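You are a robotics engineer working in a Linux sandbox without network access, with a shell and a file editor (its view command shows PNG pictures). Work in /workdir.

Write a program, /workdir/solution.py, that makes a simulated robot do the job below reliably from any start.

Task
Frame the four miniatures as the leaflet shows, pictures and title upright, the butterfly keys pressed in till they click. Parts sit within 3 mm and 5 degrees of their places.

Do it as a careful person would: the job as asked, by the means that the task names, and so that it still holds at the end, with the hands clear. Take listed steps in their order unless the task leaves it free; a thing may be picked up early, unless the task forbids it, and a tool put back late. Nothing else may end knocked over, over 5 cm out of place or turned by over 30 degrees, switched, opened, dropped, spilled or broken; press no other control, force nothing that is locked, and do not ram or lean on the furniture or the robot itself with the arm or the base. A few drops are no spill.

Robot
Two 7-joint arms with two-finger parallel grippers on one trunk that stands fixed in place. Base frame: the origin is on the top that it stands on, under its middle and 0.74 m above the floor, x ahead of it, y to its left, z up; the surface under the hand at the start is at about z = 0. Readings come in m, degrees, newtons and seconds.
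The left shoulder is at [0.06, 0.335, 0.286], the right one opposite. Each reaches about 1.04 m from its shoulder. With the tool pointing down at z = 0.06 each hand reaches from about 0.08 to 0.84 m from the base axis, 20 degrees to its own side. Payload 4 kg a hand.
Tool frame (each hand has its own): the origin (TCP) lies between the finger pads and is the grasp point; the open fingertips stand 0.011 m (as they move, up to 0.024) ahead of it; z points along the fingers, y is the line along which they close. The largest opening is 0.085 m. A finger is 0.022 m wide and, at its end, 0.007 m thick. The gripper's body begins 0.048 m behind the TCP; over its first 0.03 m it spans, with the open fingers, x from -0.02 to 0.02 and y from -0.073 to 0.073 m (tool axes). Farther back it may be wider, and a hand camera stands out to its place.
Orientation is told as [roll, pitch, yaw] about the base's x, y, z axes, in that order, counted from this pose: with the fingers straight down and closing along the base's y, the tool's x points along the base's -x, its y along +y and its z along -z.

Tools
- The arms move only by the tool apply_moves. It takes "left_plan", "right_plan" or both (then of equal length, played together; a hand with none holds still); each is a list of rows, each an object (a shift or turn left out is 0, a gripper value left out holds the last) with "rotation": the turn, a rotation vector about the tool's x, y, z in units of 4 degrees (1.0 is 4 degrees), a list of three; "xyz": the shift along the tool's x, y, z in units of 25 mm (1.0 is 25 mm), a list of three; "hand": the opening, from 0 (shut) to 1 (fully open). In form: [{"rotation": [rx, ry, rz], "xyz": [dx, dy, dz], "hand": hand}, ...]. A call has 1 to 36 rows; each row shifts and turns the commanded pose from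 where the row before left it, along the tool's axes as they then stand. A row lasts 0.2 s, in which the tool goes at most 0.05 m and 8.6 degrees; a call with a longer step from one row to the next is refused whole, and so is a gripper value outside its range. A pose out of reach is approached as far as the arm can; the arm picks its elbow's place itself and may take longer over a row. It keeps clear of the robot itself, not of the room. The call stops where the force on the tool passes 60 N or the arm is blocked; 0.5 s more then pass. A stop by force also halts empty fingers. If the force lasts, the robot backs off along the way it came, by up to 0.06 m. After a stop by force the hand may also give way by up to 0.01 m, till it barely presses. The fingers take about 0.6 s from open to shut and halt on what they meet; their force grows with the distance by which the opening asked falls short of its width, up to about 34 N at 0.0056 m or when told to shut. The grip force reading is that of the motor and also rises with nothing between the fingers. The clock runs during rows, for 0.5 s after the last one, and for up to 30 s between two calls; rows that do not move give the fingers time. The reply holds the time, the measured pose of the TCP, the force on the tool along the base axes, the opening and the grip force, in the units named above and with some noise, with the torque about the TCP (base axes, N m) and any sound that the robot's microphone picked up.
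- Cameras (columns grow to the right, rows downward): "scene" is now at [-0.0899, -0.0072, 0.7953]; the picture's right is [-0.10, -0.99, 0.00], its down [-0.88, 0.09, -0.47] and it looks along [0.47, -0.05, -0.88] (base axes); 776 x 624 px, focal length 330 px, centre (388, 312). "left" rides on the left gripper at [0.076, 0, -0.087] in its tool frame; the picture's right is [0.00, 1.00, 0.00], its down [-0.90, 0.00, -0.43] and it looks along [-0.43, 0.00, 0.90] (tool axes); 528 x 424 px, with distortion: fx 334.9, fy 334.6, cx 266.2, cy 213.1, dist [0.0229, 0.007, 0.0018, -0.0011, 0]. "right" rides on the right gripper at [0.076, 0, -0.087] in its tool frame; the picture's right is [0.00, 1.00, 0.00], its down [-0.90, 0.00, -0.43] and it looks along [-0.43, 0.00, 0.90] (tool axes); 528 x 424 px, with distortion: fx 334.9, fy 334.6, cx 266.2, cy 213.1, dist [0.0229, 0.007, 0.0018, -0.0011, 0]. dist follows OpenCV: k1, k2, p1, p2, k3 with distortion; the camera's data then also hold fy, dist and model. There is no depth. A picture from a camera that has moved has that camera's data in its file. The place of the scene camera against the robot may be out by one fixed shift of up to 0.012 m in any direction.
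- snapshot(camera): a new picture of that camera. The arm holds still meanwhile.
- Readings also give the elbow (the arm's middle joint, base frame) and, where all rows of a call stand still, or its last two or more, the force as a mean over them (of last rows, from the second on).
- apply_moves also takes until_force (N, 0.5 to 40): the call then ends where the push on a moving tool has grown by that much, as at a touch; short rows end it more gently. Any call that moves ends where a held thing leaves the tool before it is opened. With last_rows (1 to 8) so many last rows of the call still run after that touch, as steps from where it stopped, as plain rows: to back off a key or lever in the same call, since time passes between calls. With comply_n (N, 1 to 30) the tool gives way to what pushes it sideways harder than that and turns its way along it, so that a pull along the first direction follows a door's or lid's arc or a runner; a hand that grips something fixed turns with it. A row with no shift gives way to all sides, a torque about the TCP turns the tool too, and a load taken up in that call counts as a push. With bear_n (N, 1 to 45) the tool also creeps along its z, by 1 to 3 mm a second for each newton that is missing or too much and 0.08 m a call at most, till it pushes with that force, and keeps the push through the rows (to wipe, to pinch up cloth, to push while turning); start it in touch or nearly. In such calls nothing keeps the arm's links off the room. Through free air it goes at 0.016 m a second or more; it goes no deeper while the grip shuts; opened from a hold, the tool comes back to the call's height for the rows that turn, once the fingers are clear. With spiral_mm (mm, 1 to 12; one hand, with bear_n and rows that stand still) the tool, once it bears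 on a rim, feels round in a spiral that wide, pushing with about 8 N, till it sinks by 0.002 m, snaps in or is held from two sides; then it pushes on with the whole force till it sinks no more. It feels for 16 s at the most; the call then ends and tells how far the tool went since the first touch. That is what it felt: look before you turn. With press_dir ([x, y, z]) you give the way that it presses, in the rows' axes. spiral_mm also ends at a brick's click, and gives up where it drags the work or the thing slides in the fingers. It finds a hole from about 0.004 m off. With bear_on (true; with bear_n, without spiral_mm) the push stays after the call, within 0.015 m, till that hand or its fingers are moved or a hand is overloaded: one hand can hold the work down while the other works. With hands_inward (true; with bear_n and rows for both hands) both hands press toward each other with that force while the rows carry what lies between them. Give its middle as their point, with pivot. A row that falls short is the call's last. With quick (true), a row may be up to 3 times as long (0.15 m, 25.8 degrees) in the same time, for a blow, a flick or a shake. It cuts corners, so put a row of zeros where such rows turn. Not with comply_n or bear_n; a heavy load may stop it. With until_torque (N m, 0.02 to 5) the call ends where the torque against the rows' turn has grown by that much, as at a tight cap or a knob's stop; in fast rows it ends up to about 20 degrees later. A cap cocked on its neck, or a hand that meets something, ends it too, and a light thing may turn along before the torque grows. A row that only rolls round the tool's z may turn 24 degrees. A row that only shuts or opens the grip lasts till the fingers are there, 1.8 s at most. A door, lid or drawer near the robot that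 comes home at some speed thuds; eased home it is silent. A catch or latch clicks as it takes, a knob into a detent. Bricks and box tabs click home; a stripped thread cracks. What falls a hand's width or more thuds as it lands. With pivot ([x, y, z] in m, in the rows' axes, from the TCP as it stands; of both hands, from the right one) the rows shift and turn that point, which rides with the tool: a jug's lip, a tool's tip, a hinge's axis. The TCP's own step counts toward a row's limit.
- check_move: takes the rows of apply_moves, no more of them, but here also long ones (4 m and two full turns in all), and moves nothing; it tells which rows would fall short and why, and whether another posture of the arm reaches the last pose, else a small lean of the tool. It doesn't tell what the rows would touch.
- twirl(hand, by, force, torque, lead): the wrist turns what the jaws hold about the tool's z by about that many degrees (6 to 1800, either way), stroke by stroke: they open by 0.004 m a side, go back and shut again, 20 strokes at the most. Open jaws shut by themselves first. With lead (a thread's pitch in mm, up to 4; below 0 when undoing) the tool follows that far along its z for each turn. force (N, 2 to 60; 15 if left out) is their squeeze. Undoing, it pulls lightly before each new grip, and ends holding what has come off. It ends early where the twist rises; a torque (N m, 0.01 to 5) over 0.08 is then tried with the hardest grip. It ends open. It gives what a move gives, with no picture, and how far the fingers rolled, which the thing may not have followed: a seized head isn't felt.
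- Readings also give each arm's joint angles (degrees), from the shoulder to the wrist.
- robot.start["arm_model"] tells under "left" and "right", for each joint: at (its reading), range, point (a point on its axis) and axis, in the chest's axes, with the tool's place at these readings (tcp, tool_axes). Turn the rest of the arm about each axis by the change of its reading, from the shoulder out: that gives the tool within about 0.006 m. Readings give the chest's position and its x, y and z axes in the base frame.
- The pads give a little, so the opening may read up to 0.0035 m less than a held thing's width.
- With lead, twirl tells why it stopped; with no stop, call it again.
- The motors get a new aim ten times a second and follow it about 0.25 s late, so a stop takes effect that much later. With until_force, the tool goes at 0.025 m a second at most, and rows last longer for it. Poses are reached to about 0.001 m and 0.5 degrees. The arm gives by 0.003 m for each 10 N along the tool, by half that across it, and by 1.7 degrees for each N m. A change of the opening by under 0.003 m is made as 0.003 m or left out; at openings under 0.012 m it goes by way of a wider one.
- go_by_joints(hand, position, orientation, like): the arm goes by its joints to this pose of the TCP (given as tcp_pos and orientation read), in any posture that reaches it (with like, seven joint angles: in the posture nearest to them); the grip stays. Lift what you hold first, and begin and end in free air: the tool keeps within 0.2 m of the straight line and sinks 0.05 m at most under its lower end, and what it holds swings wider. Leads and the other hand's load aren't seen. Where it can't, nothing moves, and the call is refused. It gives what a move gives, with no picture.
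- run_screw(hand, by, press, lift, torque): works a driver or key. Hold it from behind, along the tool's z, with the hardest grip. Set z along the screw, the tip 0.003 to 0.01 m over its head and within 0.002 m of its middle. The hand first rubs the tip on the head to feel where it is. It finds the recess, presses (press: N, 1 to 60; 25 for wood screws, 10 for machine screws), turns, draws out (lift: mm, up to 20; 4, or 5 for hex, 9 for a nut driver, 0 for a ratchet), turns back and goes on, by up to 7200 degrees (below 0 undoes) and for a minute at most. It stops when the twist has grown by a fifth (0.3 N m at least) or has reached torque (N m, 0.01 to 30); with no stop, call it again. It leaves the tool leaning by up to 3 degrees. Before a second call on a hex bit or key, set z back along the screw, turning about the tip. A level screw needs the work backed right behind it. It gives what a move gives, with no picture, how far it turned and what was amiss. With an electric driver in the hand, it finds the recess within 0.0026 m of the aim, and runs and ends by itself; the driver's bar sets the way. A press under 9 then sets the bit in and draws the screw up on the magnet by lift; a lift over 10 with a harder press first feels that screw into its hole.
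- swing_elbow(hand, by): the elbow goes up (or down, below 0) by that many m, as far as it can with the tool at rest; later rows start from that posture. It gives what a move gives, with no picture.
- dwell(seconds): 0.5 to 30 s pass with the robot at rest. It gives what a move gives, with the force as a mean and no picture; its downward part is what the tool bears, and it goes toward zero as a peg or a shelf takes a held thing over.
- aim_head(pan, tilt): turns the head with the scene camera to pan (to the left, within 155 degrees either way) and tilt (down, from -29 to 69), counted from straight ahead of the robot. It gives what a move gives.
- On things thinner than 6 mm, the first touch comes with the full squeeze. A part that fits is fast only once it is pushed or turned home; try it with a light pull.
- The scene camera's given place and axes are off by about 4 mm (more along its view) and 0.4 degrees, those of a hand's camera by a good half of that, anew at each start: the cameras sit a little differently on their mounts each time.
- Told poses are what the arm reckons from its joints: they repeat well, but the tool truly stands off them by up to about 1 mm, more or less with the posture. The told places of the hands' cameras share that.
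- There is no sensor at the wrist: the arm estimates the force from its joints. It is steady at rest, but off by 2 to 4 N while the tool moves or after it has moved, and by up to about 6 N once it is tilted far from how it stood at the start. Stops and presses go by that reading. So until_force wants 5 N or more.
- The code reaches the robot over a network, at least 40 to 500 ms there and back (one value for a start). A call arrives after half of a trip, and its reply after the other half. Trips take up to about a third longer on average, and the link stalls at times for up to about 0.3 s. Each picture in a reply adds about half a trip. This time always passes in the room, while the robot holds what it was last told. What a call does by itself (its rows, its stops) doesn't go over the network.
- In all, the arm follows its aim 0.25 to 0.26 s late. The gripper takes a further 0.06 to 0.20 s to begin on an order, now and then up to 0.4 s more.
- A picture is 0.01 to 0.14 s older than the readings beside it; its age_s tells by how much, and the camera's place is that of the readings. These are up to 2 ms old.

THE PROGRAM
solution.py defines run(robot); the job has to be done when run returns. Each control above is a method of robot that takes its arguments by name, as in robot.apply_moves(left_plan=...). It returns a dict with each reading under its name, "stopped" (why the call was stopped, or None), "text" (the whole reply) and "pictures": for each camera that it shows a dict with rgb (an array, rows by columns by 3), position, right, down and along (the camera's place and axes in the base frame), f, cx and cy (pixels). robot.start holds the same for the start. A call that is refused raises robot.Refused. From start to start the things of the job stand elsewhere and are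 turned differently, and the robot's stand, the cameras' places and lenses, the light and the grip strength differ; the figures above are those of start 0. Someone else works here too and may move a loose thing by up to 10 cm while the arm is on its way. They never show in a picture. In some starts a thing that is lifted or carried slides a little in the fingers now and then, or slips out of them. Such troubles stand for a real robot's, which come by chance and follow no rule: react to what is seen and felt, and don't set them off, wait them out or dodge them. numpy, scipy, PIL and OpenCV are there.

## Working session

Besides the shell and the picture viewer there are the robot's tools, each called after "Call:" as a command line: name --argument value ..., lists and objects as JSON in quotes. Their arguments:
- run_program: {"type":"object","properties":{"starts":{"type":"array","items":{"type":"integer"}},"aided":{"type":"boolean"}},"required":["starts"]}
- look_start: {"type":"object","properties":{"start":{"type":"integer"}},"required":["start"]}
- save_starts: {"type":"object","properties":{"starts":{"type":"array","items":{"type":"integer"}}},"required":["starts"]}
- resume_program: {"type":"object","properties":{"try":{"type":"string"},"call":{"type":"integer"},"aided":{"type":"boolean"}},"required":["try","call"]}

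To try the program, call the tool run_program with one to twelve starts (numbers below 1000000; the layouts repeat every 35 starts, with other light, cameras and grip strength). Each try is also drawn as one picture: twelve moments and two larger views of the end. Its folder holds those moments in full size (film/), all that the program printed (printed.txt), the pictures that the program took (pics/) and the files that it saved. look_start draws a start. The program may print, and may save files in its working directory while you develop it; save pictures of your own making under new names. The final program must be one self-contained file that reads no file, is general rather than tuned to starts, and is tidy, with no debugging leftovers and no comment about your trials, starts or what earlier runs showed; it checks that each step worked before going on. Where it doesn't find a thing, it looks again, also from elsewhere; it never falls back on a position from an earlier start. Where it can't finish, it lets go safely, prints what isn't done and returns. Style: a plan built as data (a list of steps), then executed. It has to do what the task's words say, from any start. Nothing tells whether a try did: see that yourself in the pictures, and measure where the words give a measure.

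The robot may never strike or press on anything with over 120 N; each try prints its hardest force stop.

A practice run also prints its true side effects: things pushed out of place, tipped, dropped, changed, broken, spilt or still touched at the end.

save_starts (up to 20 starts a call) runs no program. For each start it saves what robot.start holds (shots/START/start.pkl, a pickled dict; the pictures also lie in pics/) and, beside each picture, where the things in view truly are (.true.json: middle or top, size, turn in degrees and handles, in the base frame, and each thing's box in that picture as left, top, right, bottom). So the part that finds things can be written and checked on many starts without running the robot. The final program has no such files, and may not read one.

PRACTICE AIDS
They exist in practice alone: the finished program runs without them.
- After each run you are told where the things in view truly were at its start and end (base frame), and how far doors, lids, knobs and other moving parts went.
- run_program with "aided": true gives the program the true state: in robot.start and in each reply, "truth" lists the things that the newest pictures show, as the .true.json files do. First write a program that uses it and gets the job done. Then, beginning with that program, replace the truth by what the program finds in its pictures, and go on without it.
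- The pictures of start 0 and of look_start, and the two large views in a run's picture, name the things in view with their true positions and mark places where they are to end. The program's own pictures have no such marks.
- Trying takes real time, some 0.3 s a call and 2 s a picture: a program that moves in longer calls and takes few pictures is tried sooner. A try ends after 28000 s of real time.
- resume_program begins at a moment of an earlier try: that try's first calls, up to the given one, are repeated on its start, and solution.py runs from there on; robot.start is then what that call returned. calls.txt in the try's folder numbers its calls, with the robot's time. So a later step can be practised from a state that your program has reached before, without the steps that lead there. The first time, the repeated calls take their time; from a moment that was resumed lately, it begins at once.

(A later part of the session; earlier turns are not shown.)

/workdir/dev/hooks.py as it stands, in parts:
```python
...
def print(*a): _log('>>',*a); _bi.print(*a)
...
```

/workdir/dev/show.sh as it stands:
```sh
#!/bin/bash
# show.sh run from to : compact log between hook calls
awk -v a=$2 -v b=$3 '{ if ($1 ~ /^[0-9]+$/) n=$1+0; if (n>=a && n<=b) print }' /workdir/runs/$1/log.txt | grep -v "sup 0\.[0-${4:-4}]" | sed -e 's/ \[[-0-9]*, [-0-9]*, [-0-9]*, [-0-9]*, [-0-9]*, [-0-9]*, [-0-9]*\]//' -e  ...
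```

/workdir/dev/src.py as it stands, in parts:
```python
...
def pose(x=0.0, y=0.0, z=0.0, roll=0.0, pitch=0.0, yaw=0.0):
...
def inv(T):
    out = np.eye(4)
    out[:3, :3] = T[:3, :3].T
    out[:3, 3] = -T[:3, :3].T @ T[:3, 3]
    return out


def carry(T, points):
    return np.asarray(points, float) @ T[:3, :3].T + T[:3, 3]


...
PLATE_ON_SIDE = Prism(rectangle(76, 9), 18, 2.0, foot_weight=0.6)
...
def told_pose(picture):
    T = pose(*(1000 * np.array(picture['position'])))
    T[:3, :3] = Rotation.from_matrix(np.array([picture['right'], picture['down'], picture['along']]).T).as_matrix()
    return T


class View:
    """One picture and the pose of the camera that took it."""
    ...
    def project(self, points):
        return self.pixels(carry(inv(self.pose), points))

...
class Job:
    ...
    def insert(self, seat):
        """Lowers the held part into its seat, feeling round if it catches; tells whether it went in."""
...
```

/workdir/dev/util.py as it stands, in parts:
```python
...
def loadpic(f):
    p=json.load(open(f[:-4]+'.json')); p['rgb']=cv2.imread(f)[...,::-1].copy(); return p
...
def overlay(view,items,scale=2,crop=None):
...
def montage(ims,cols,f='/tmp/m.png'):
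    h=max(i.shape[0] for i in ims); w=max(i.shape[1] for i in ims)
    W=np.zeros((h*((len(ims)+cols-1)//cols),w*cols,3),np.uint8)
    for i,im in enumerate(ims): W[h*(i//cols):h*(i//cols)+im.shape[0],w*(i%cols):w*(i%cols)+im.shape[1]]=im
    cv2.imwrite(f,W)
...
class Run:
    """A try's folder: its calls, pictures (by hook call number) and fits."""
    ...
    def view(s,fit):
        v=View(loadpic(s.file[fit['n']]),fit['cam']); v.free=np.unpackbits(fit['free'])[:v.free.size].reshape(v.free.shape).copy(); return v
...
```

```bash
cd /workdir && grep -n ">>" runs/015_start14/log.txt; dev/show.sh 015_start14 28 62 3
```

```text
70:>> fit the yellow miniature: the yellow miniature slipped out of the fingers
307:>> fit the yellow miniature: no yellow miniature is to be found
521:>> fit the yellow miniature: no yellow miniature is to be found
602:>> laid yellow miniature MINIATURE False [395.0, -269.87, 0.0, 0.0, 0.0, 0.0] False
850:>> laid butterfly key KEY True [485.0, -303.76, 0.0, 0.0, 0.0, 0.0] False
851:>> upset butterfly key [485.0, -303.76, 5.78, 70.0, 0.0, 0.0]
902:>> laid butterfly key KEY_ON_SIDE True [485.0, -304.04, 0.0, 0.0, 0.0, 0.0] False
936:>> laid butterfly key KEY_UPSIDE_DOWN True [485.0, -303.76, 0.0, 0.0, 0.0, 0.0] False
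970:>> laid butterfly key KEY_ON_SIDE True [485.0, -304.04, 0.0, 0.0, 0.0, 0.0] False
1083:>> laid title plate PLATE True [485.0, -385.64, 0.0, 0.0, 0.0, 0.0] False
1084:>> upset title plate [485.0, -385.64, 8.46, 70.0, 0.0, 0.0]
1109:>> fit the title plate: the title plate slipped out of the fingers
1145:>> laid title plate PLATE_ON_SIDE True [485.0, -381.41, 0.0, 0.0, 0.0, 0.0] False
1172:>> laid title plate PLATE True [485.0, -385.64, 0.0, 0.0, 0.0, 0.0] False
1198:>> laid title plate PLATE_ON_SIDE True [485.0, -381.41, 0.0, 0.0, 0.0, 0.0] False
1296:>> The miniatures are framed.
28 go_by r t 92.4 [380.9,-33.8,94.5] [0,0,0.1] F [-1.4,-0.3,-1.8] w 55.9 44.3 
29 snapshot right
 fit held green miniature [381.8,-33.69,69.5,0.08,-0.02,-89.85] d [-0.11,0.21,-0.5,0.08,-0.02,0.05] sup 0.91 seen 0.76
 fit measure group [380.67,-34.06,15.27,-0.01,0.02,-89.97] d [0.04,-0.35,0.27,-0.01,0.02,0.01] sup 0.95 seen 0.38
30 apply r t 94.8 [379.2,-33.6,63.0] [0,0,0.1] F [0.2,-1.7,-1.7] w 55.9 43.4 
31 apply r {uf8.0} t 98.0 [379.8,-34.7,39.5] [0,0,0.1] F [-0.7,-0.4,-1.2] w 55.9 43.0 touch 
32 apply r t 99.3 [380.0,-34.6,39.5] [0,0,0.1] F [-0.5,-0.3,-1.5] w 60.8 0.0 
33 apply r t 100.7 [380.0,-34.2,74.9] [0.1,0,0.1] F [0.1,1.0,-1.8] w 60.8 0.1 
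34 apply r t 102.1 [381.0,-34.3,135.2] [0.1,-0.1,0.1] F [-1.7,0,-1.6] w 85.3 0.1 
35 snapshot right
 fit sits group [345.28,-70.45,15.4,0.04,0.01,-89.89] d [0.41,0.24,0.4,0.04,0.01,0.08] sup 0.95 seen 0.68
 fit sits MINIATURE [380.14,-34.82,17.01,0.16,0,-89.75] d [0.44,-1.07,1.08,0.12,0,0.14] sup 0.90 seen 1.00
36 go_by r t 105.2 [482.2,-275.7,119.1] [-0.2,0.1,-42.8] F [-1.7,-1.1,-2.0] w 85.3 0.1 
37 snapshot right
 fit spot MINIATURE [479.64,-275.96,0.01,0,0,47.17] d [-0.14,0.46,0.01,0,0,-0.83] sup 0.93 seen 1.00
38 apply r t 107.3 [479.6,-275.5,50.2] [-0.3,0.1,-42.7] F [0.8,-2.3,-0.3] w 69.1 0.1 
39 snapshot right
 fit check_before_grip MINIATURE [479.68,-275.56,0.03,0,0,-132.92] d [-0.33,-0.24,0.02,0,0,-0.09] sup 0.90 seen 1.00
40 apply r {uf8.0} t 110.6 [479.9,-275.3,24.4] [-0.3,0,-42.7] F [-0.5,1.3,-0.1] w 69.1 0.0 
41 apply r t 112.1 [480.1,-275.3,24.8] [-0.3,0,-42.7] F [-0.4,1.4,-0.4] w 55.9 43.9 
42 apply r t 113.9 [479.7,-275.4,84.6] [-0.3,0,-42.7] F [-1.0,0.5,-2.1] w 55.9 43.6 
43 go_by r t 116.1 [385.3,-111.2,93.4] [-0.1,-0.2,-1.7] F [-1.1,0.2,-1.1] w 0.0 34.3 stopped (right hand): the held thing left the tool; the commanded pose is now the mea
>> fit the yellow miniature: the yellow miniature slipped out of the fingers
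44 apply r t 117.9 [386.4,-111.4,93.6] [0,-0.1,-1.7] F [-0.8,0.6,-1.3] w 85.3 0.0 
45 go_by r t 119.8 [408.3,-188.7,138.4] [-0.2,10.1,-45.3] F [0.4,0.9,-0.9] w 85.3 0.0 
46 snapshot right
47 apply r t 121.3 [443.8,-152.2,137.8] [-0.4,10.2,-45.1] F [-0.8,0.5,-1.3] w 85.3 0.1 
48 snapshot right
 fit sits group [344.25,-70.54,15.07,0,-0.01,-89.86] d [0.5,-0.79,0.07,0,-0.01,0.11] sup 0.81 seen 0.50
 fit sits MINIATURE [379.53,-106.15,15.62,-0.02,-0.01,-89.88] d [-0.31,-0.8,0.05,-0.02,0,-0.01] sup 0.50 seen 1.00
 fit resting MINIATURE [385.04,-114.79,-8.12,-8.28,-0.42,80.54] d [0.69,-0.85,-8.12,-8.28,-0.42,0.54] sup 0.59 seen 1.00
 fit resting MINIATURE [385.25,-114.53,-8.47,-10.42,-1.73,80.69] d [0.29,-0.11,-0.37,-2.14,-1.32,-0.04] sup 0.42 seen 1.00
 fit resting MINIATURE [385.73,-115.67,21.29,0.43,-0.65,80.68] d [-1.57,1.1,9.29,0.43,-0.65,0.68] sup 0.99 seen 1.00
 fit resting MINIATURE [385.6,-115.55,20.63,0.72,2.12,80.8] d [0.09,0.15,-0.66,0.29,2.77,0.11] sup 0.92 seen 1.00
 fit resting MINIATURE [387.09,-116.13,15.0,0,0,80.44] d [-0.34,-1.57,0,0,0,-0.36] sup 0.54 seen 1.00
49 go_by r t 124.9 [467.9,-291.8,138.0] [-0.1,10.2,-45.1] F [-0.7,1.8,0.4] w 85.3 0.0 
50 snapshot right
51 apply r t 126.5 [503.4,-256.2,137.9] [-0.3,10.2,-45.2] F [-0.7,-1.0,-1.3] w 85.3 0.1 
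52 snapshot right
53 go_by r t 128.9 [477.5,-309.1,137.8] [0.1,10.1,-45.0] F [-0.3,-0.4,-1.7] w 85.3 0.1 
54 snapshot right
55 apply r t 130.5 [513.8,-273.6,137.7] [-0.2,10.1,-45.1] F [-0.6,0.5,-1.2] w 85.3 0.1 
56 snapshot right
57 go_by r t 138.5 [193.1,-696.6,370.8] [0.1,0,110.0] F [0.5,0.8,-2.5] w 85.3 0.0 
58 snapshot scene
59 go_by r t 140.3 [193.3,-696.6,370.4] [0.1,-0.1,110.0] F [0.5,0.8,-2.4] w 85.3 0.0 
60 snapshot right
61 go_by r t 142.0 [193.3,-696.6,370.4] [0.1,-0.1,110.0] F [0.5,0.7,-2.5] w 85.3 0.1 
62 go_by l t 143.0 [193.5,696.2,369.9] [0.2,0,-110.0] F [2.0,-0.4,0.9] w 85.3 0.1 
```

```bash
cd /workdir && for s in 11 18; do awk '{ if ($1 ~ /^[0-9]+$/) n=$1+0; if ($1==">>") print n, $0 }' runs/015_start$s/log.txt; echo; done; dev/show.sh 015_start11 362 400 5 | grep -v "fit resting" | cut -c1-150
```

```text
52 >> fit the yellow miniature: the yellow miniature slipped out of the fingers
101 >> fit the blue miniature: the blue miniature slipped out of the fingers
114 >> fit the blue miniature: the blue miniature slipped out of the fingers
160 >> fit the right moulding: the moulding slipped out of the fingers
268 >> laid butterfly key KEY True [163.89, -29.7, 0.0, 0.0, 0.0, 90.0] False
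268 >> upset butterfly key [163.89, -29.7, 5.78, 70.0, 0.0, 90.0]
286 >> laid butterfly key KEY_ON_SIDE True [170.0, -29.7, 0.0, 0.0, 0.0, 0.0] False
305 >> laid butterfly key KEY_ON_SIDE True [164.17, -29.7, 0.0, 0.0, 0.0, 90.0] False
315 >> fit the bottom left key: the butterfly key lies on another face than it seemed
329 >> laid butterfly key KEY_UPSIDE_DOWN True [170.0, -29.7, 0.0, 0.0, 0.0, 0.0] False
348 >> laid butterfly key KEY_UPSIDE_DOWN True [163.89, -29.7, 0.0, 0.0, 0.0, 90.0] False
362 >> fit the bottom left key: the butterfly key slipped out of the fingers
379 >> laid butterfly key KEY_ON_SIDE True [170.0, 50.3, 0.0, 0.0, 0.0, 0.0] False
398 >> laid butterfly key KEY_ON_SIDE True [164.17, 50.3, 0.0, 0.0, 0.0, 90.0] False
465 >> laid title plate PLATE True [485.0, -673.93, 0.0, 0.0, 0.0, 180.0] False
465 >> upset title plate [485.0, -673.93, 8.46, 70.0, 0.0, -180.0]
484 >> laid title plate PLATE_ON_SIDE True [485.0, -678.16, 0.0, 0.0, 0.0, 180.0] False
501 >> laid title plate PLATE True [485.0, -673.93, 0.0, 0.0, 0.0, 180.0] False
518 >> laid title plate PLATE_ON_SIDE True [485.0, -678.16, 0.0, 0.0, 0.0, 180.0] False
532 >> fit the title plate: the title plate slipped out of the fingers
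537 >> fit the title plate: the title plate is out of reach
562 >> The miniatures are framed.

226 >> laid butterfly key KEY True [305.0, 175.76, 0.0, 0.0, 0.0, 0.0] False
226 >> upset butterfly key [305.0, 175.76, 5.78, 70.0, 0.0, 0.0]
248 >> laid butterfly key KEY_ON_SIDE True [305.0, 175.48, 0.0, 0.0, 0.0, 0.0] False
269 >> laid butterfly key KEY_UPSIDE_DOWN True [305.0, 175.76, 0.0, 0.0, 0.0, 0.0] False
290 >> laid butterfly key KEY_ON_SIDE True [305.0, 175.48, 0.0, 0.0, 0.0, 0.0] False
369 >> laid title plate PLATE True [165.77, -310.35, 0.0, 0.0, 0.0, 90.0] False
369 >> upset title plate [165.77, -310.35, 8.46, 70.0, 0.0, 90.0]
388 >> laid title plate PLATE_ON_SIDE True [215.0, -350.35, 0.0, 0.0, 0.0, 0.0] False
412 >> laid title plate PLATE_ON_SIDE True [215.0, -358.81, 0.0, 0.0, 0.0, 180.0] False
423 >> fit the title plate: the title plate lies on another face than it seemed
444 >> laid title plate PLATE True [215.0, -350.35, 0.0, 0.0, 0.0, 0.0] False
460 >> laid title plate PLATE True [215.0, -354.58, 0.0, 0.0, 0.0, 180.0] False
478 >> laid title plate PLATE_ON_SIDE True [215.0, -350.35, 0.0, 0.0, 0.0, 0.0] False
494 >> laid title plate PLATE_ON_SIDE True [215.0, -358.81, 0.0, 0.0, 0.0, 180.0] False
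533 >> The miniatures are framed.

362 go_by l t 887.1 [169.6,-24.4,84.9] [-0.2,9.7,114.1] F [0.9,-1.1,0.0] w 0.0 22.4 stopped (left hand): the held thing left the tool; the commanded p
>> fit the bottom left key: the butterfly key slipped out of the fingers
363 apply l t 889.0 [169.5,-24.5,85.0] [-0.2,9.7,114.2] F [0.9,-1.2,0.0] w 85.1 0.0 
364 go_by l t 891.2 [174.1,4.8,124.7] [0.1,9.9,135.2] F [0.8,-4.0,-0.3] w 85.1 0.2 
365 snapshot left
366 apply l t 893.1 [138.5,-31.5,123.8] [0,9.8,135.1] F [0.4,-2.3,0.6] w 85.1 0.0 
367 snapshot left
 fit spot KEY_ON_SIDE [164.28,52.83,0,0,0,104.36] d [-0.44,0.2,0,0,0,4.36] sup 0.95 seen 1.00
 fit spot KEY_ON_END [165.79,53.39,0,0,0,16.85] d [0.4,0.02,0,0,0,6.85] sup 0.82 seen 1.00
368 go_by l t 900.8 [164.6,53.4,106.2] [0,0.1,-165.5] F [0.3,-3.0,0.2] w 85.1 0.1 
369 snapshot left
 fit spot KEY [163.35,52.27,0,0,0,104.32] d [-0.55,0.13,0,0,0,-5.68] sup 0.60 seen 1.00
 fit spot KEY_ON_SIDE [164.4,52.53,0,0,0,104.2] d [-0.31,-0.06,0,0,0,4.2] sup 0.88 seen 1.00
 fit spot KEY_ON_END [167.64,57.82,0,0,0,19.83] d [-0.01,-1.07,0,0,0,-0.17] sup 0.80 seen 1.00
370 apply l t 905.4 [163.9,52.6,52.8] [-0.1,0.1,-165.6] F [2.0,-3.1,-0.4] w 35.0 0.2 
371 snapshot left
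 fit check_before_grip KEY_ON_SIDE [164.62,52.17,0.01,0,0,104.9] d [-0.41,-0.12,0,0,0,0.71] sup 0.78 seen 1.00
372 apply l {uf8.0} t 909.1 [164.3,52.1,26.7] [-0.2,0,-165.1] F [0.6,-3.2,0.8] w 35.0 0.2 
373 apply l t 910.6 [164.3,51.9,26.7] [-0.2,0,-165.1] F [0.6,-3.2,0.8] w 22.0 28.0 
374 apply l t 912.5 [164.5,51.8,86.8] [-0.1,0,-165.1] F [0.7,-1.3,-1.4] w 22.0 27.8 
375 go_by l t 918.9 [170.2,50.4,86.5] [-0.1,0,90.0] F [0.1,-1.4,-0.4] w 22.0 27.8 
376 apply l t 920.0 [169.9,50.5,57.0] [-0.1,0,90.0] F [1.9,-2.7,-0.1] w 22.0 27.7 
377 apply l {uf6} t 923.4 [170.1,50.6,26.2] [-0.1,0,90.0] F [-0.4,-3.3,0.4] w 22.0 27.8 touch 
378 apply l t 924.9 [170.1,50.6,26.1] [-0.1,0,90.0] F [-0.5,-3.3,-0.2] w 27.0 0.1 
379 apply l t 926.4 [170.2,50.5,61.7] [-0.2,0.1,90.0] F [1.2,-2.3,-0.2] w 27.0 0.1 
>> laid butterfly key KEY_ON_SIDE True [170.0,50.3,0,0,0,0.0] False
380 apply l t 927.8 [170.3,50.8,85.0] [-0.1,0,90.0] F [0,-2.1,-1.2] w 27.0 0.2 
381 go_by l t 931.1 [399.8,122.7,235.5] [-8.7,-3.6,175.4] F [0,-3.0,-0.4] w 27.0 0.1 
382 go_by l t 934.0 [430.7,465.4,363.1] [-6.7,-4.5,-146.2] F [1.7,-1.8,-1.8] w 27.0 0.1 
383 go_by l t 937.5 [193.1,696.4,369.7] [0.1,0,-109.9] F [1.3,-1.6,-1.2] w 27.0 0.1 
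384 apply r t 939.2 [193.6,-696.8,370.1] [0,0.3,110.2] F [-0.2,0.3,0.8] w 85.1 0.0 
385 go_by r t 943.5 [484.8,-320.5,244.6] [4.9,-12.0,-171.4] F [-0.5,-0.6,0.3] w 85.1 0.0 
386 go_by r t 947.3 [169.6,86.6,103.1] [0.1,-20.0,-90.1] F [-0.5,0.5,1.5] w 85.1 0.1 
387 snapshot right
 fit spot KEY [170.18,51.24,0,0,0,0.05] d [0.18,-0.05,0,0,0,0.05] sup 0.67 seen 1.00
 fit spot KEY_ON_SIDE [170.19,50.87,0,0,0,-0.13] d [0.19,-1.43,0,0,0,-0.13] sup 0.95 seen 1.00
388 apply r t 951.2 [170.1,58.9,54.9] [0,-19.9,-90.1] F [-0.4,0.4,2.0] w 35.0 0.0 
389 snapshot right
 fit check_before_grip KEY [170.26,51.21,0,0,0,-0.06] d [0.07,0.34,0,0,0,0.07] sup 0.66 seen 1.00
 fit check_before_grip KEY_ON_SIDE [170.26,50.46,0,0,0,-0.22] d [0.07,-0.4,0,0,0,-0.09] sup 0.95 seen 1.00
390 apply r {uf8.0} t 954.9 [170.0,58.4,27.9] [0.1,-19.9,-90.1] F [-0.3,-0.1,2.4] w 35.0 0.1 
391 apply r t 956.6 [170.0,58.5,27.7] [0.1,-19.9,-90.1] F [-0.2,0,2.1] w 22.0 28.1 
392 apply r t 958.5 [170.1,58.2,88.7] [0.1,-19.9,-90.1] F [-0.8,-0.7,2.3] w 22.0 27.8 
393 go_by r t 963.3 [167.5,31.4,93.5] [-32.7,6.0,-46.0] F [-0.5,1.0,1.0] w 22.0 28.0 
394 go_by r t 968.2 [187.1,50.4,83.2] [-0.2,50.2,-0.4] F [0.3,1.1,-1.9] w 22.0 27.9 
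395 apply r t 969.3 [187.7,50.4,53.4] [-0.2,50.2,-0.4] F [1.1,1.2,-1.7] w 22.0 27.9 
396 apply r {uf6} t 972.7 [187.3,50.2,23.8] [-0.2,50.1,-0.4] F [1.5,0.9,-1.3] w 22.0 27.8 touch 
397 apply r t 974.3 [187.0,50.2,23.8] [-0.2,50.1,-0.4] F [1.1,0.4,-2.0] w 27.0 0.0 
398 apply r t 976.0 [187.0,49.6,58.8] [-0.2,50.1,-0.5] F [1.2,1.7,-1.9] w 27.0 0.1 
>> laid butterfly key KEY_ON_SIDE True [164.17,50.3,0,0,0,90.0] False
399 apply r t 978.0 [187.4,50.0,80.7] [-0.2,50.1,-0.4] F [1.2,1.5,-2.2] w 27.0 0.1 
400 apply r t 980.0 [187.3,50.1,80.3] [-0.2,50.2,-0.4] F [1.2,1.0,-1.6] w 85.1 0.1 
```

```bash
cd /workdir && dev/show.sh 015_start11 531 552 4 | cut -c1-150; echo; dev/show.sh 015_start18 408 430 4 | cut -c1-150
```

```text
531 apply r t 1284.0 [493.5,-668.1,89.2] [0.2,20.0,1.8] F [0.2,-0.6,-0.3] w 17.9 27.6 
532 go_by r t 1286.8 [515.8,-460.2,94.3] [0.2,19.7,30.6] F [0.3,3.9,0.4] w 0.0 21.6 stopped (right hand): the held thing left the tool; the commanded 
>> fit the title plate: the title plate slipped out of the fingers
533 apply r t 1288.8 [514.1,-466.0,93.9] [0,19.9,30.0] F [0,1.1,-1.5] w 85.1 0.0 
534 go_by r t 1292.4 [535.7,-487.3,137.9] [0.3,10.1,90.1] F [-0.6,0,1.3] w 85.1 0.0 
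535 snapshot right
536 apply r t 1294.3 [484.7,-487.8,136.9] [0.2,10.2,90.0] F [-0.7,0,1.9] w 85.1 0.0 
537 snapshot right
 fit sits group [343.84,-272.2,14.89,-0.01,0,-89.99] d [1.86,-0.93,-0.11,-0.01,0,0.02] sup 0.68 seen 0.12
 fit spot PLATE [501.48,-481.5,0,0,0,43.04] d [0.75,0.91,0,0,0,3.04] sup 0.81 seen 1.00
 fit spot PLATE [595.8,-432.04,0,0,0,34.02] d [-0.99,-2.17,0,0,0,2.02] sup 0.64 seen 0.85
 fit spot PLATE [501.48,-481.5,0,0,0,43.04] d [0.75,0.91,0,0,0,3.04] sup 0.81 seen 1.00
 fit spot PLATE [595.8,-432.04,0,0,0,34.02] d [-0.99,-2.17,0,0,0,2.02] sup 0.64 seen 0.85
 fit spot PLATE_ON_SIDE [506.77,-485.95,0,0,0,43.11] d [-0.21,2.43,0,0,0,3.11] sup 0.70 seen 1.00
 fit spot PLATE_ON_SIDE [597.0,-435.06,0,0,0,32.81] d [2.13,0.58,0,0,0,0.81] sup 0.65 seen 0.84
 fit spot PLATE_ON_SIDE [569.01,-408.59,0,0,0,91.03] d [2.1,-0.44,0,0,0,3.03] sup 0.62 seen 1.00
 fit right_face group [501.39,-481.7,-0.01,0,0,43.15] d [-0.2,-0.08,0,0,0,0.11] sup 0.99 seen 1.00
>> fit the title plate: the title plate is out of reach
538 go_by r t 1304.8 [527.1,-457.4,103.6] [0.1,20.0,43.2] F [-0.6,0.2,0.6] w 85.1 0.1 
539 snapshot right
 fit spot PLATE [501.53,-481.5,-0.01,0,0,42.81] d [0.68,0.74,-0.01,0,0,2.81] sup 0.70 seen 1.00
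 fit spot PLATE [571.94,-405.79,0,0,0,90.88] d [-0.24,-1.47,0,0,0,2.88] sup 0.66 seen 1.00
 fit spot PLATE [501.53,-481.5,-0.01,0,0,42.81] d [0.68,0.74,-0.01,0,0,2.81] sup 0.70 seen 1.00
 fit spot PLATE [571.94,-405.79,0,0,0,90.88] d [-0.24,-1.47,0,0,0,2.88] sup 0.66 seen 1.00
 fit spot PLATE_ON_SIDE [570.11,-407.75,0,0,0,91.01] d [-1.22,-0.67,0,0,0,3.01] sup 0.86 seen 1.00
 fit spot PLATE_ON_SIDE [505.34,-483.3,0,0,0,43.1] d [0.79,-0.4,0,0,0,3.1] sup 0.71 seen 1.00
 fit right_face group [501.64,-481.69,-0.01,0,0,43.05] d [-0.05,-0.21,0,0,0,0.24] sup 0.99 seen 1.00
540 apply r t 1308.8 [507.3,-476.0,51.6] [0,20.0,43.0] F [-0.8,1.2,1.1] w 30.8 0.1 
541 snapshot right
 fit check_before_grip PLATE [501.51,-481.24,-0.02,0,0,-137.03] d [-0.16,-0.2,-0.01,0,0,0.16] sup 0.77 seen 1.00
 fit check_before_grip PLATE [501.51,-481.24,-0.02,0,0,-137.03] d [-0.16,-0.2,-0.01,0,0,0.16] sup 0.77 seen 1.00
 fit right_face group [501.45,-481.51,-0.03,0,0,-136.8] d [0.23,0.16,-0.01,0,0,0.23] sup 0.96 seen 1.00
542 apply r {uf8.0} t 1312.3 [507.8,-475.4,28.9] [0,20.0,43.0] F [0.2,0,0.2] w 30.8 0.1 
543 apply r t 1314.0 [507.5,-475.3,29.0] [0.1,20.0,43.0] F [0.1,0.6,-0.2] w 17.9 28.2 
544 apply r t 1316.0 [507.4,-475.5,89.8] [0,20.0,43.0] F [-0.9,1.3,-0.7] w 17.9 27.9 
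545 go_by r t 1320.8 [278.3,-227.3,93.4] [-0.1,20.0,89.8] F [0,0.4,0.9] w 17.9 27.6 
546 snapshot right
 fit held title plate [278.44,-235.87,64.36,0.09,-0.01,-89.9] d [0.14,0.12,-0.03,0,-0.01,0.27] sup 0.85 seen 0.69
 fit measure group [247.81,-270.69,36.8,0.01,0,-90.31] d [0.38,-0.96,-0.2,0.01,0,-0.29] sup 0.88 seen 0.50
547 apply r t 1323.9 [247.8,-261.9,94.1] [0,20.0,89.3] F [-0.1,0.2,1.7] w 17.9 27.6 
548 apply r {uf8.0} t 1327.2 [247.4,-262.3,66.0] [0,20.1,89.4] F [-1.2,0.6,2.6] w 17.9 28.2 touch 
549 apply r {uf15} t 1328.8 [247.4,-262.2,66.0] [0,20.1,89.3] F [-0.7,0.2,1.9] w 17.9 27.9 touch 
550 apply r t 1330.7 [247.4,-262.3,65.9] [0,20.1,89.3] F [-1.1,0.2,1.8] w 22.8 0.1 
551 apply r t 1332.3 [247.8,-262.5,100.5] [0,20.0,89.3] F [-0.5,0.9,1.0] w 22.8 0.0 
552 apply r t 1334.1 [248.0,-235.4,140.7] [-0.1,19.9,89.8] F [-1.7,0.5,1.6] w 85.1 0.1 

408 go_by l t 940.9 [215.1,-343.0,79.4] [-0.1,-30.2,-89.8] F [0.4,0.6,1.5] w 76.0 33.9 
409 apply l t 942.1 [215.6,-342.9,49.5] [-0.1,-30.3,-90.0] F [0.9,1.1,0.8] w 76.0 33.6 
410 apply l {uf6} t 945.7 [215.1,-343.6,20.2] [0,-30.3,-90.0] F [1.4,0.8,2.5] w 76.0 33.6 touch 
411 apply l t 947.2 [215.1,-343.5,20.2] [0,-30.3,-90.0] F [1.1,1.0,1.7] w 80.9 0.1 
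412 apply l t 948.8 [214.7,-342.7,55.4] [0,-30.2,-90.0] F [0.8,0.3,0.9] w 80.9 0.1 
>> laid title plate PLATE_ON_SIDE True [215.0,-358.81,0,0,0,180.0] False
413 apply l t 950.0 [215.3,-343.1,73.5] [0,-30.3,-90.0] F [0,-0.1,0.3] w 80.9 0.1 
414 go_by l t 952.9 [528.2,-110.7,159.8] [13.8,-21.8,-101.2] F [0.2,-0.3,0.9] w 80.9 0.1 
415 go_by l t 954.8 [609.8,65.2,202.7] [16.9,-14.6,-104.4] F [-0.6,-0.4,2.7] w 80.9 0.1 
416 go_by l t 956.8 [628.0,253.2,229.5] [16.8,-8.3,-106.5] F [0.6,-0.3,1.3] w 80.9 0.0 
417 go_by l t 959.7 [482.4,573.2,359.9] [9.8,1.4,-109.1] F [1.4,0.1,1.7] w 80.9 0.0 
418 go_by l t 962.6 [193.2,696.3,369.9] [0,-0.2,-110.0] F [1.6,0.4,1.4] w 80.9 0.1 
419 go_by r t 967.6 [223.3,-601.9,234.0] [-20.0,2.7,-169.9] F [-1.3,-0.6,-2.5] w 80.9 0.0 
420 go_by r t 972.0 [215.5,-419.1,81.1] [0.2,40.0,-89.7] F [0.5,-2.7,-1.9] w 80.9 0.0 
421 snapshot right
 fit spot PLATE [215.32,-351.73,-0.01,0,0,0.63] d [0.32,0.08,-0.01,0,0,0.63] sup 0.81 seen 1.00
 fit spot PLATE [215.32,-351.73,-0.01,0,0,0.63] d [0.32,0.08,-0.01,0,0,0.63] sup 0.81 seen 1.00
 fit right_face group [215.38,-351.7,-0.01,0,0,0.47] d [0.06,0.04,0,0,0,-0.16] sup 0.97 seen 1.00
422 apply r t 975.7 [214.7,-360.7,42.3] [0,40.2,-89.3] F [-1.8,-0.8,-3.1] w 84.7 0.0 
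423 snapshot right
 fit check_before_grip PLATE [214.79,-351.8,-0.01,0,0,-179.71] d [0.54,0.07,-0.01,0,0,-0.34] sup 0.67 seen 1.00
 fit check_before_grip PLATE [214.79,-351.8,-0.01,0,0,-179.71] d [0.54,0.07,-0.01,0,0,-0.34] sup 0.67 seen 1.00
 fit check_before_grip PLATE_ON_SIDE [217.11,-348.62,-0.01,0,0,-179.4] d [-1.82,-3.09,0,0,0,-0.03] sup 0.70 seen 1.00
 fit right_face group [214.52,-351.98,-0.01,0,0,-179.64] d [0.27,0.18,0,0,0,0.07] sup 0.81 seen 1.00
>> fit the title plate: the title plate lies on another face than it seemed
424 apply r t 978.0 [215.0,-360.4,71.9] [0,40.0,-89.3] F [-2.4,-0.5,-3.4] w 84.7 0.1 
425 go_by r t 979.6 [217.7,-409.2,86.0] [0.1,40.1,-89.4] F [-0.5,-1.2,-2.6] w 84.7 0.0 
426 snapshot right
 fit spot PLATE [215.82,-352.08,-0.01,0,0,0.29] d [-0.3,-0.46,-0.01,0,0,0.29] sup 0.80 seen 1.00
 fit spot PLATE [215.82,-352.08,-0.01,0,0,0.29] d [-0.3,-0.46,-0.01,0,0,0.29] sup 0.80 seen 1.00
 fit right_face group [215.73,-352.08,-0.01,0,0,0.33] d [-0.08,0,0,0,0,0.04] sup 0.98 seen 1.00
427 go_by r t 986.2 [227.2,-599.8,235.5] [-19.8,2.7,-169.9] F [-1.0,-1.2,-3.3] w 84.7 0.1 
428 go_by r t 991.2 [193.3,-696.7,370.4] [-0.2,0.1,110.1] F [0.3,0.1,-2.8] w 84.7 0.0 
429 go_by l t 994.1 [470.5,596.6,313.0] [-2.3,-0.6,-151.9] F [-0.2,1.9,0.7] w 80.9 0.1 
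430 go_by l t 996.0 [578.3,463.0,336.0] [-3.3,-0.8,-172.7] F [-0.1,2.0,0.9] w 80.9 0.1 
```

```bash
cd /workdir && python3 - <<'E'
import sys; sys.path.insert(0,'dev')
from util import *
R=Run('015_start11')
ims=[]
for n in (537,539):
    fs=[f for f in R.fits if f['n']==n and f['shape']=='PLATE_ON_SIDE' and f['support']>0.6]
    v=R.view(fs[0]); 
    if n==537: v=View(loadpic(R.file[535]),[f for f in R.fits if 535 in f['ns']][0]['cams'][0])
    ims.append(overlay(v,[(PLATE_ON_SIDE,f['pose'],(0,0,255)) for f in fs],1))
R=Run('015_start18')
f=[f for f in R.fits if f['n']==423][0]; ims.append(overlay(R.view(f),[],1))
fs=[f for f in R.fits if f['shape']=='PLATE_ON_SIDE' and f['support']>0.6 and 370<f['n']<385]
ims.append(overlay(R.view(fs[0]),[],1))
montage(ims,2)
E
```

```text
Traceback (most recent call last):
  File "<stdin>", line 7, in <module>
IndexError: list index out of range
```

View /tmp/m.png

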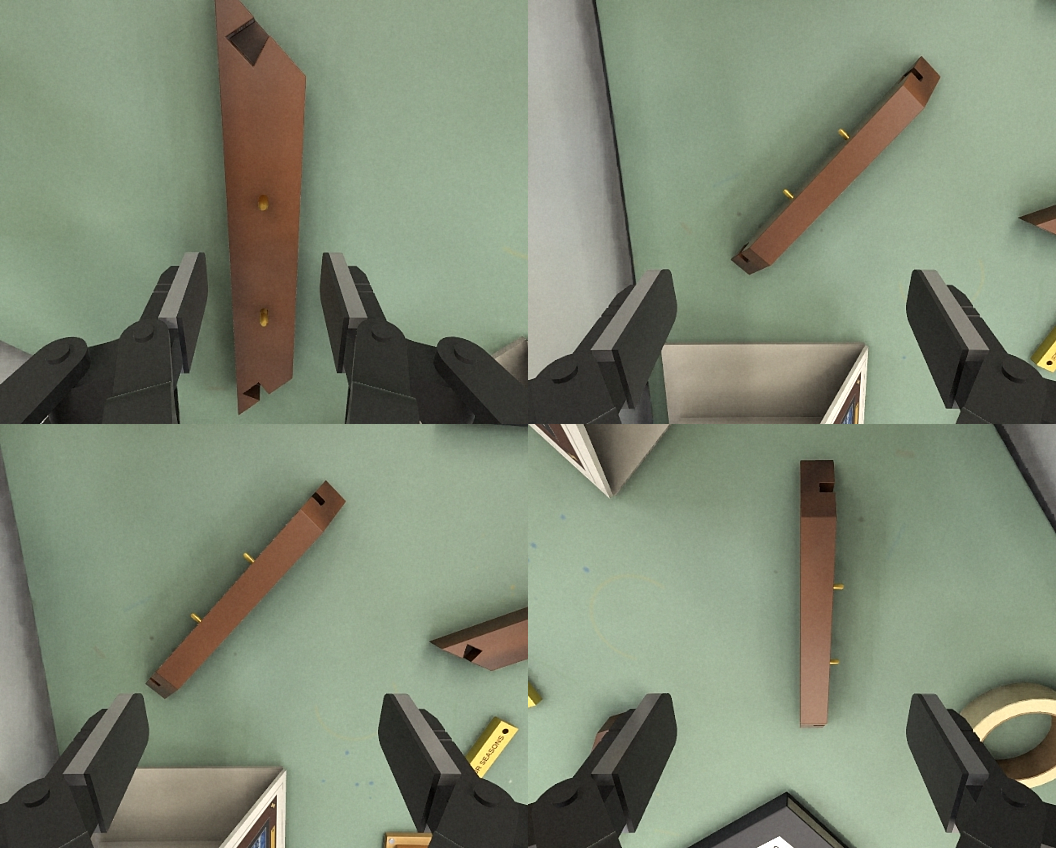

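```bash
cd /workdir && python3 - <<'E'
import sys; sys.path.insert(0,'dev')
from util import *
R=Run('015_start11')
ims=[]
for n in (535,539):
    fs=[f for f in R.fits if f['n']==n and f['shape']=='PLATE_ON_SIDE' and f['support']>0.6]
    ims.append(overlay(R.view(fs[0]),[(PLATE_ON_SIDE,f['pose'],(0,0,255)) for f in fs],1))
R=Run('015_start18')
f=[f for f in R.fits if f['n']==423][0]; ims.append(overlay(R.view(f),[],1))
fs=[f for f in R.fits if f['shape']=='PLATE_ON_SIDE' and f['support']>0.6 and 370<f['n']<385]
ims.append(overlay(R.view(fs[0]),[],1))
montage(ims,2)
E
```

```text
(no output)
```

View /tmp/m.png

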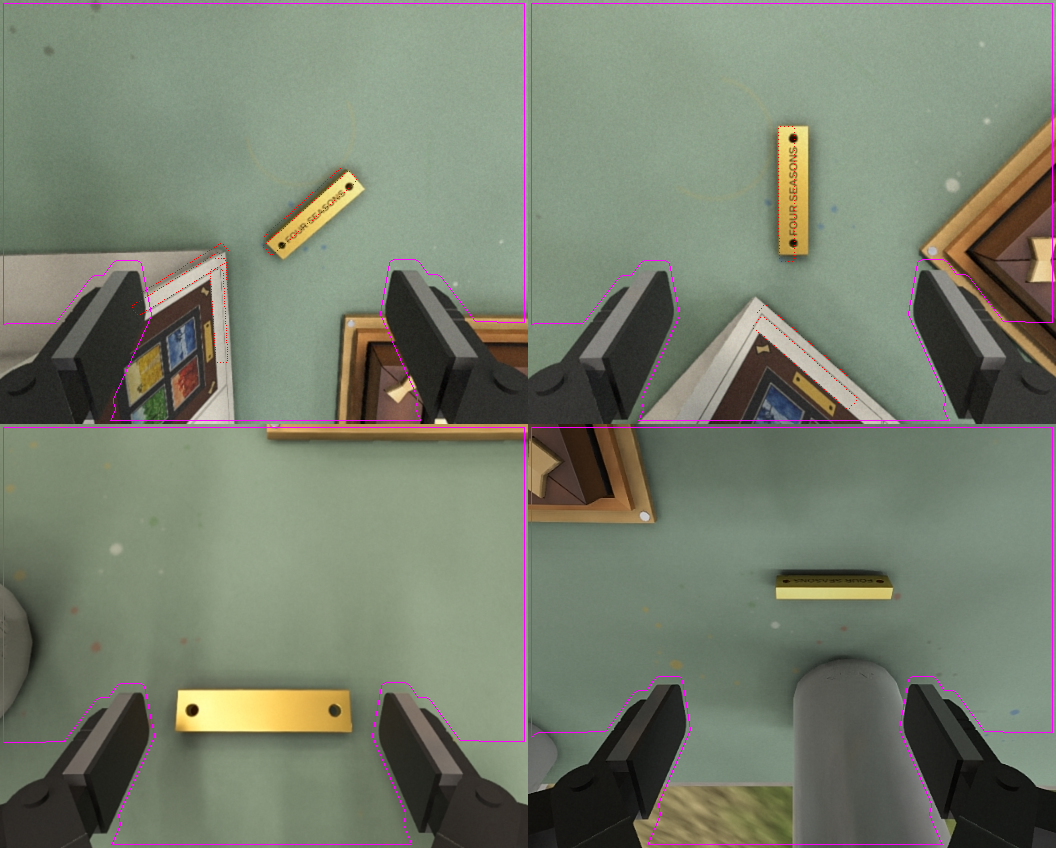

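```bash
cd /workdir && python3 - <<'E'
import sys; sys.path.insert(0,'dev')
from util import *
R=Run('015_start17')
ns=[n for n in R.file if 122<n<175 and 'scene' not in R.file[n] and 'left' not in R.file[n]]
ims=[]
for n in sorted(ns):
    p=loadpic(R.file[n]); v=View(p,told_pose(p)); c=v.project(np.array([[619,-435,16.]]))[0]
    if 60<c[0]<470 and 50<c[1]<380:
        im=overlay(v,[],1.25,(c,150)).copy(); cv2.putText(im,str(n),(4,18),0,0.6,(255,255,255),2); ims.append(im)
        print(n,np.round(carry(inv(pose(619,-435,0,yaw=48)),v.pose[:3,3])))
montage(ims,3)
E
```

```text
123 [-12. -43. 273.]
125 [-45.  -6. 273.]
136 [100.  20. 249.]
144 [ 40.  16. 273.]
146 [  2. -18. 273.]
148 [ 52.  19. 273.]
150 [ 15. -16. 273.]
156 [ -89. -122.  274.]
158 [-139. -119.  273.]
166 [101.  20. 248.]
174 [ 39.  16. 273.]
```

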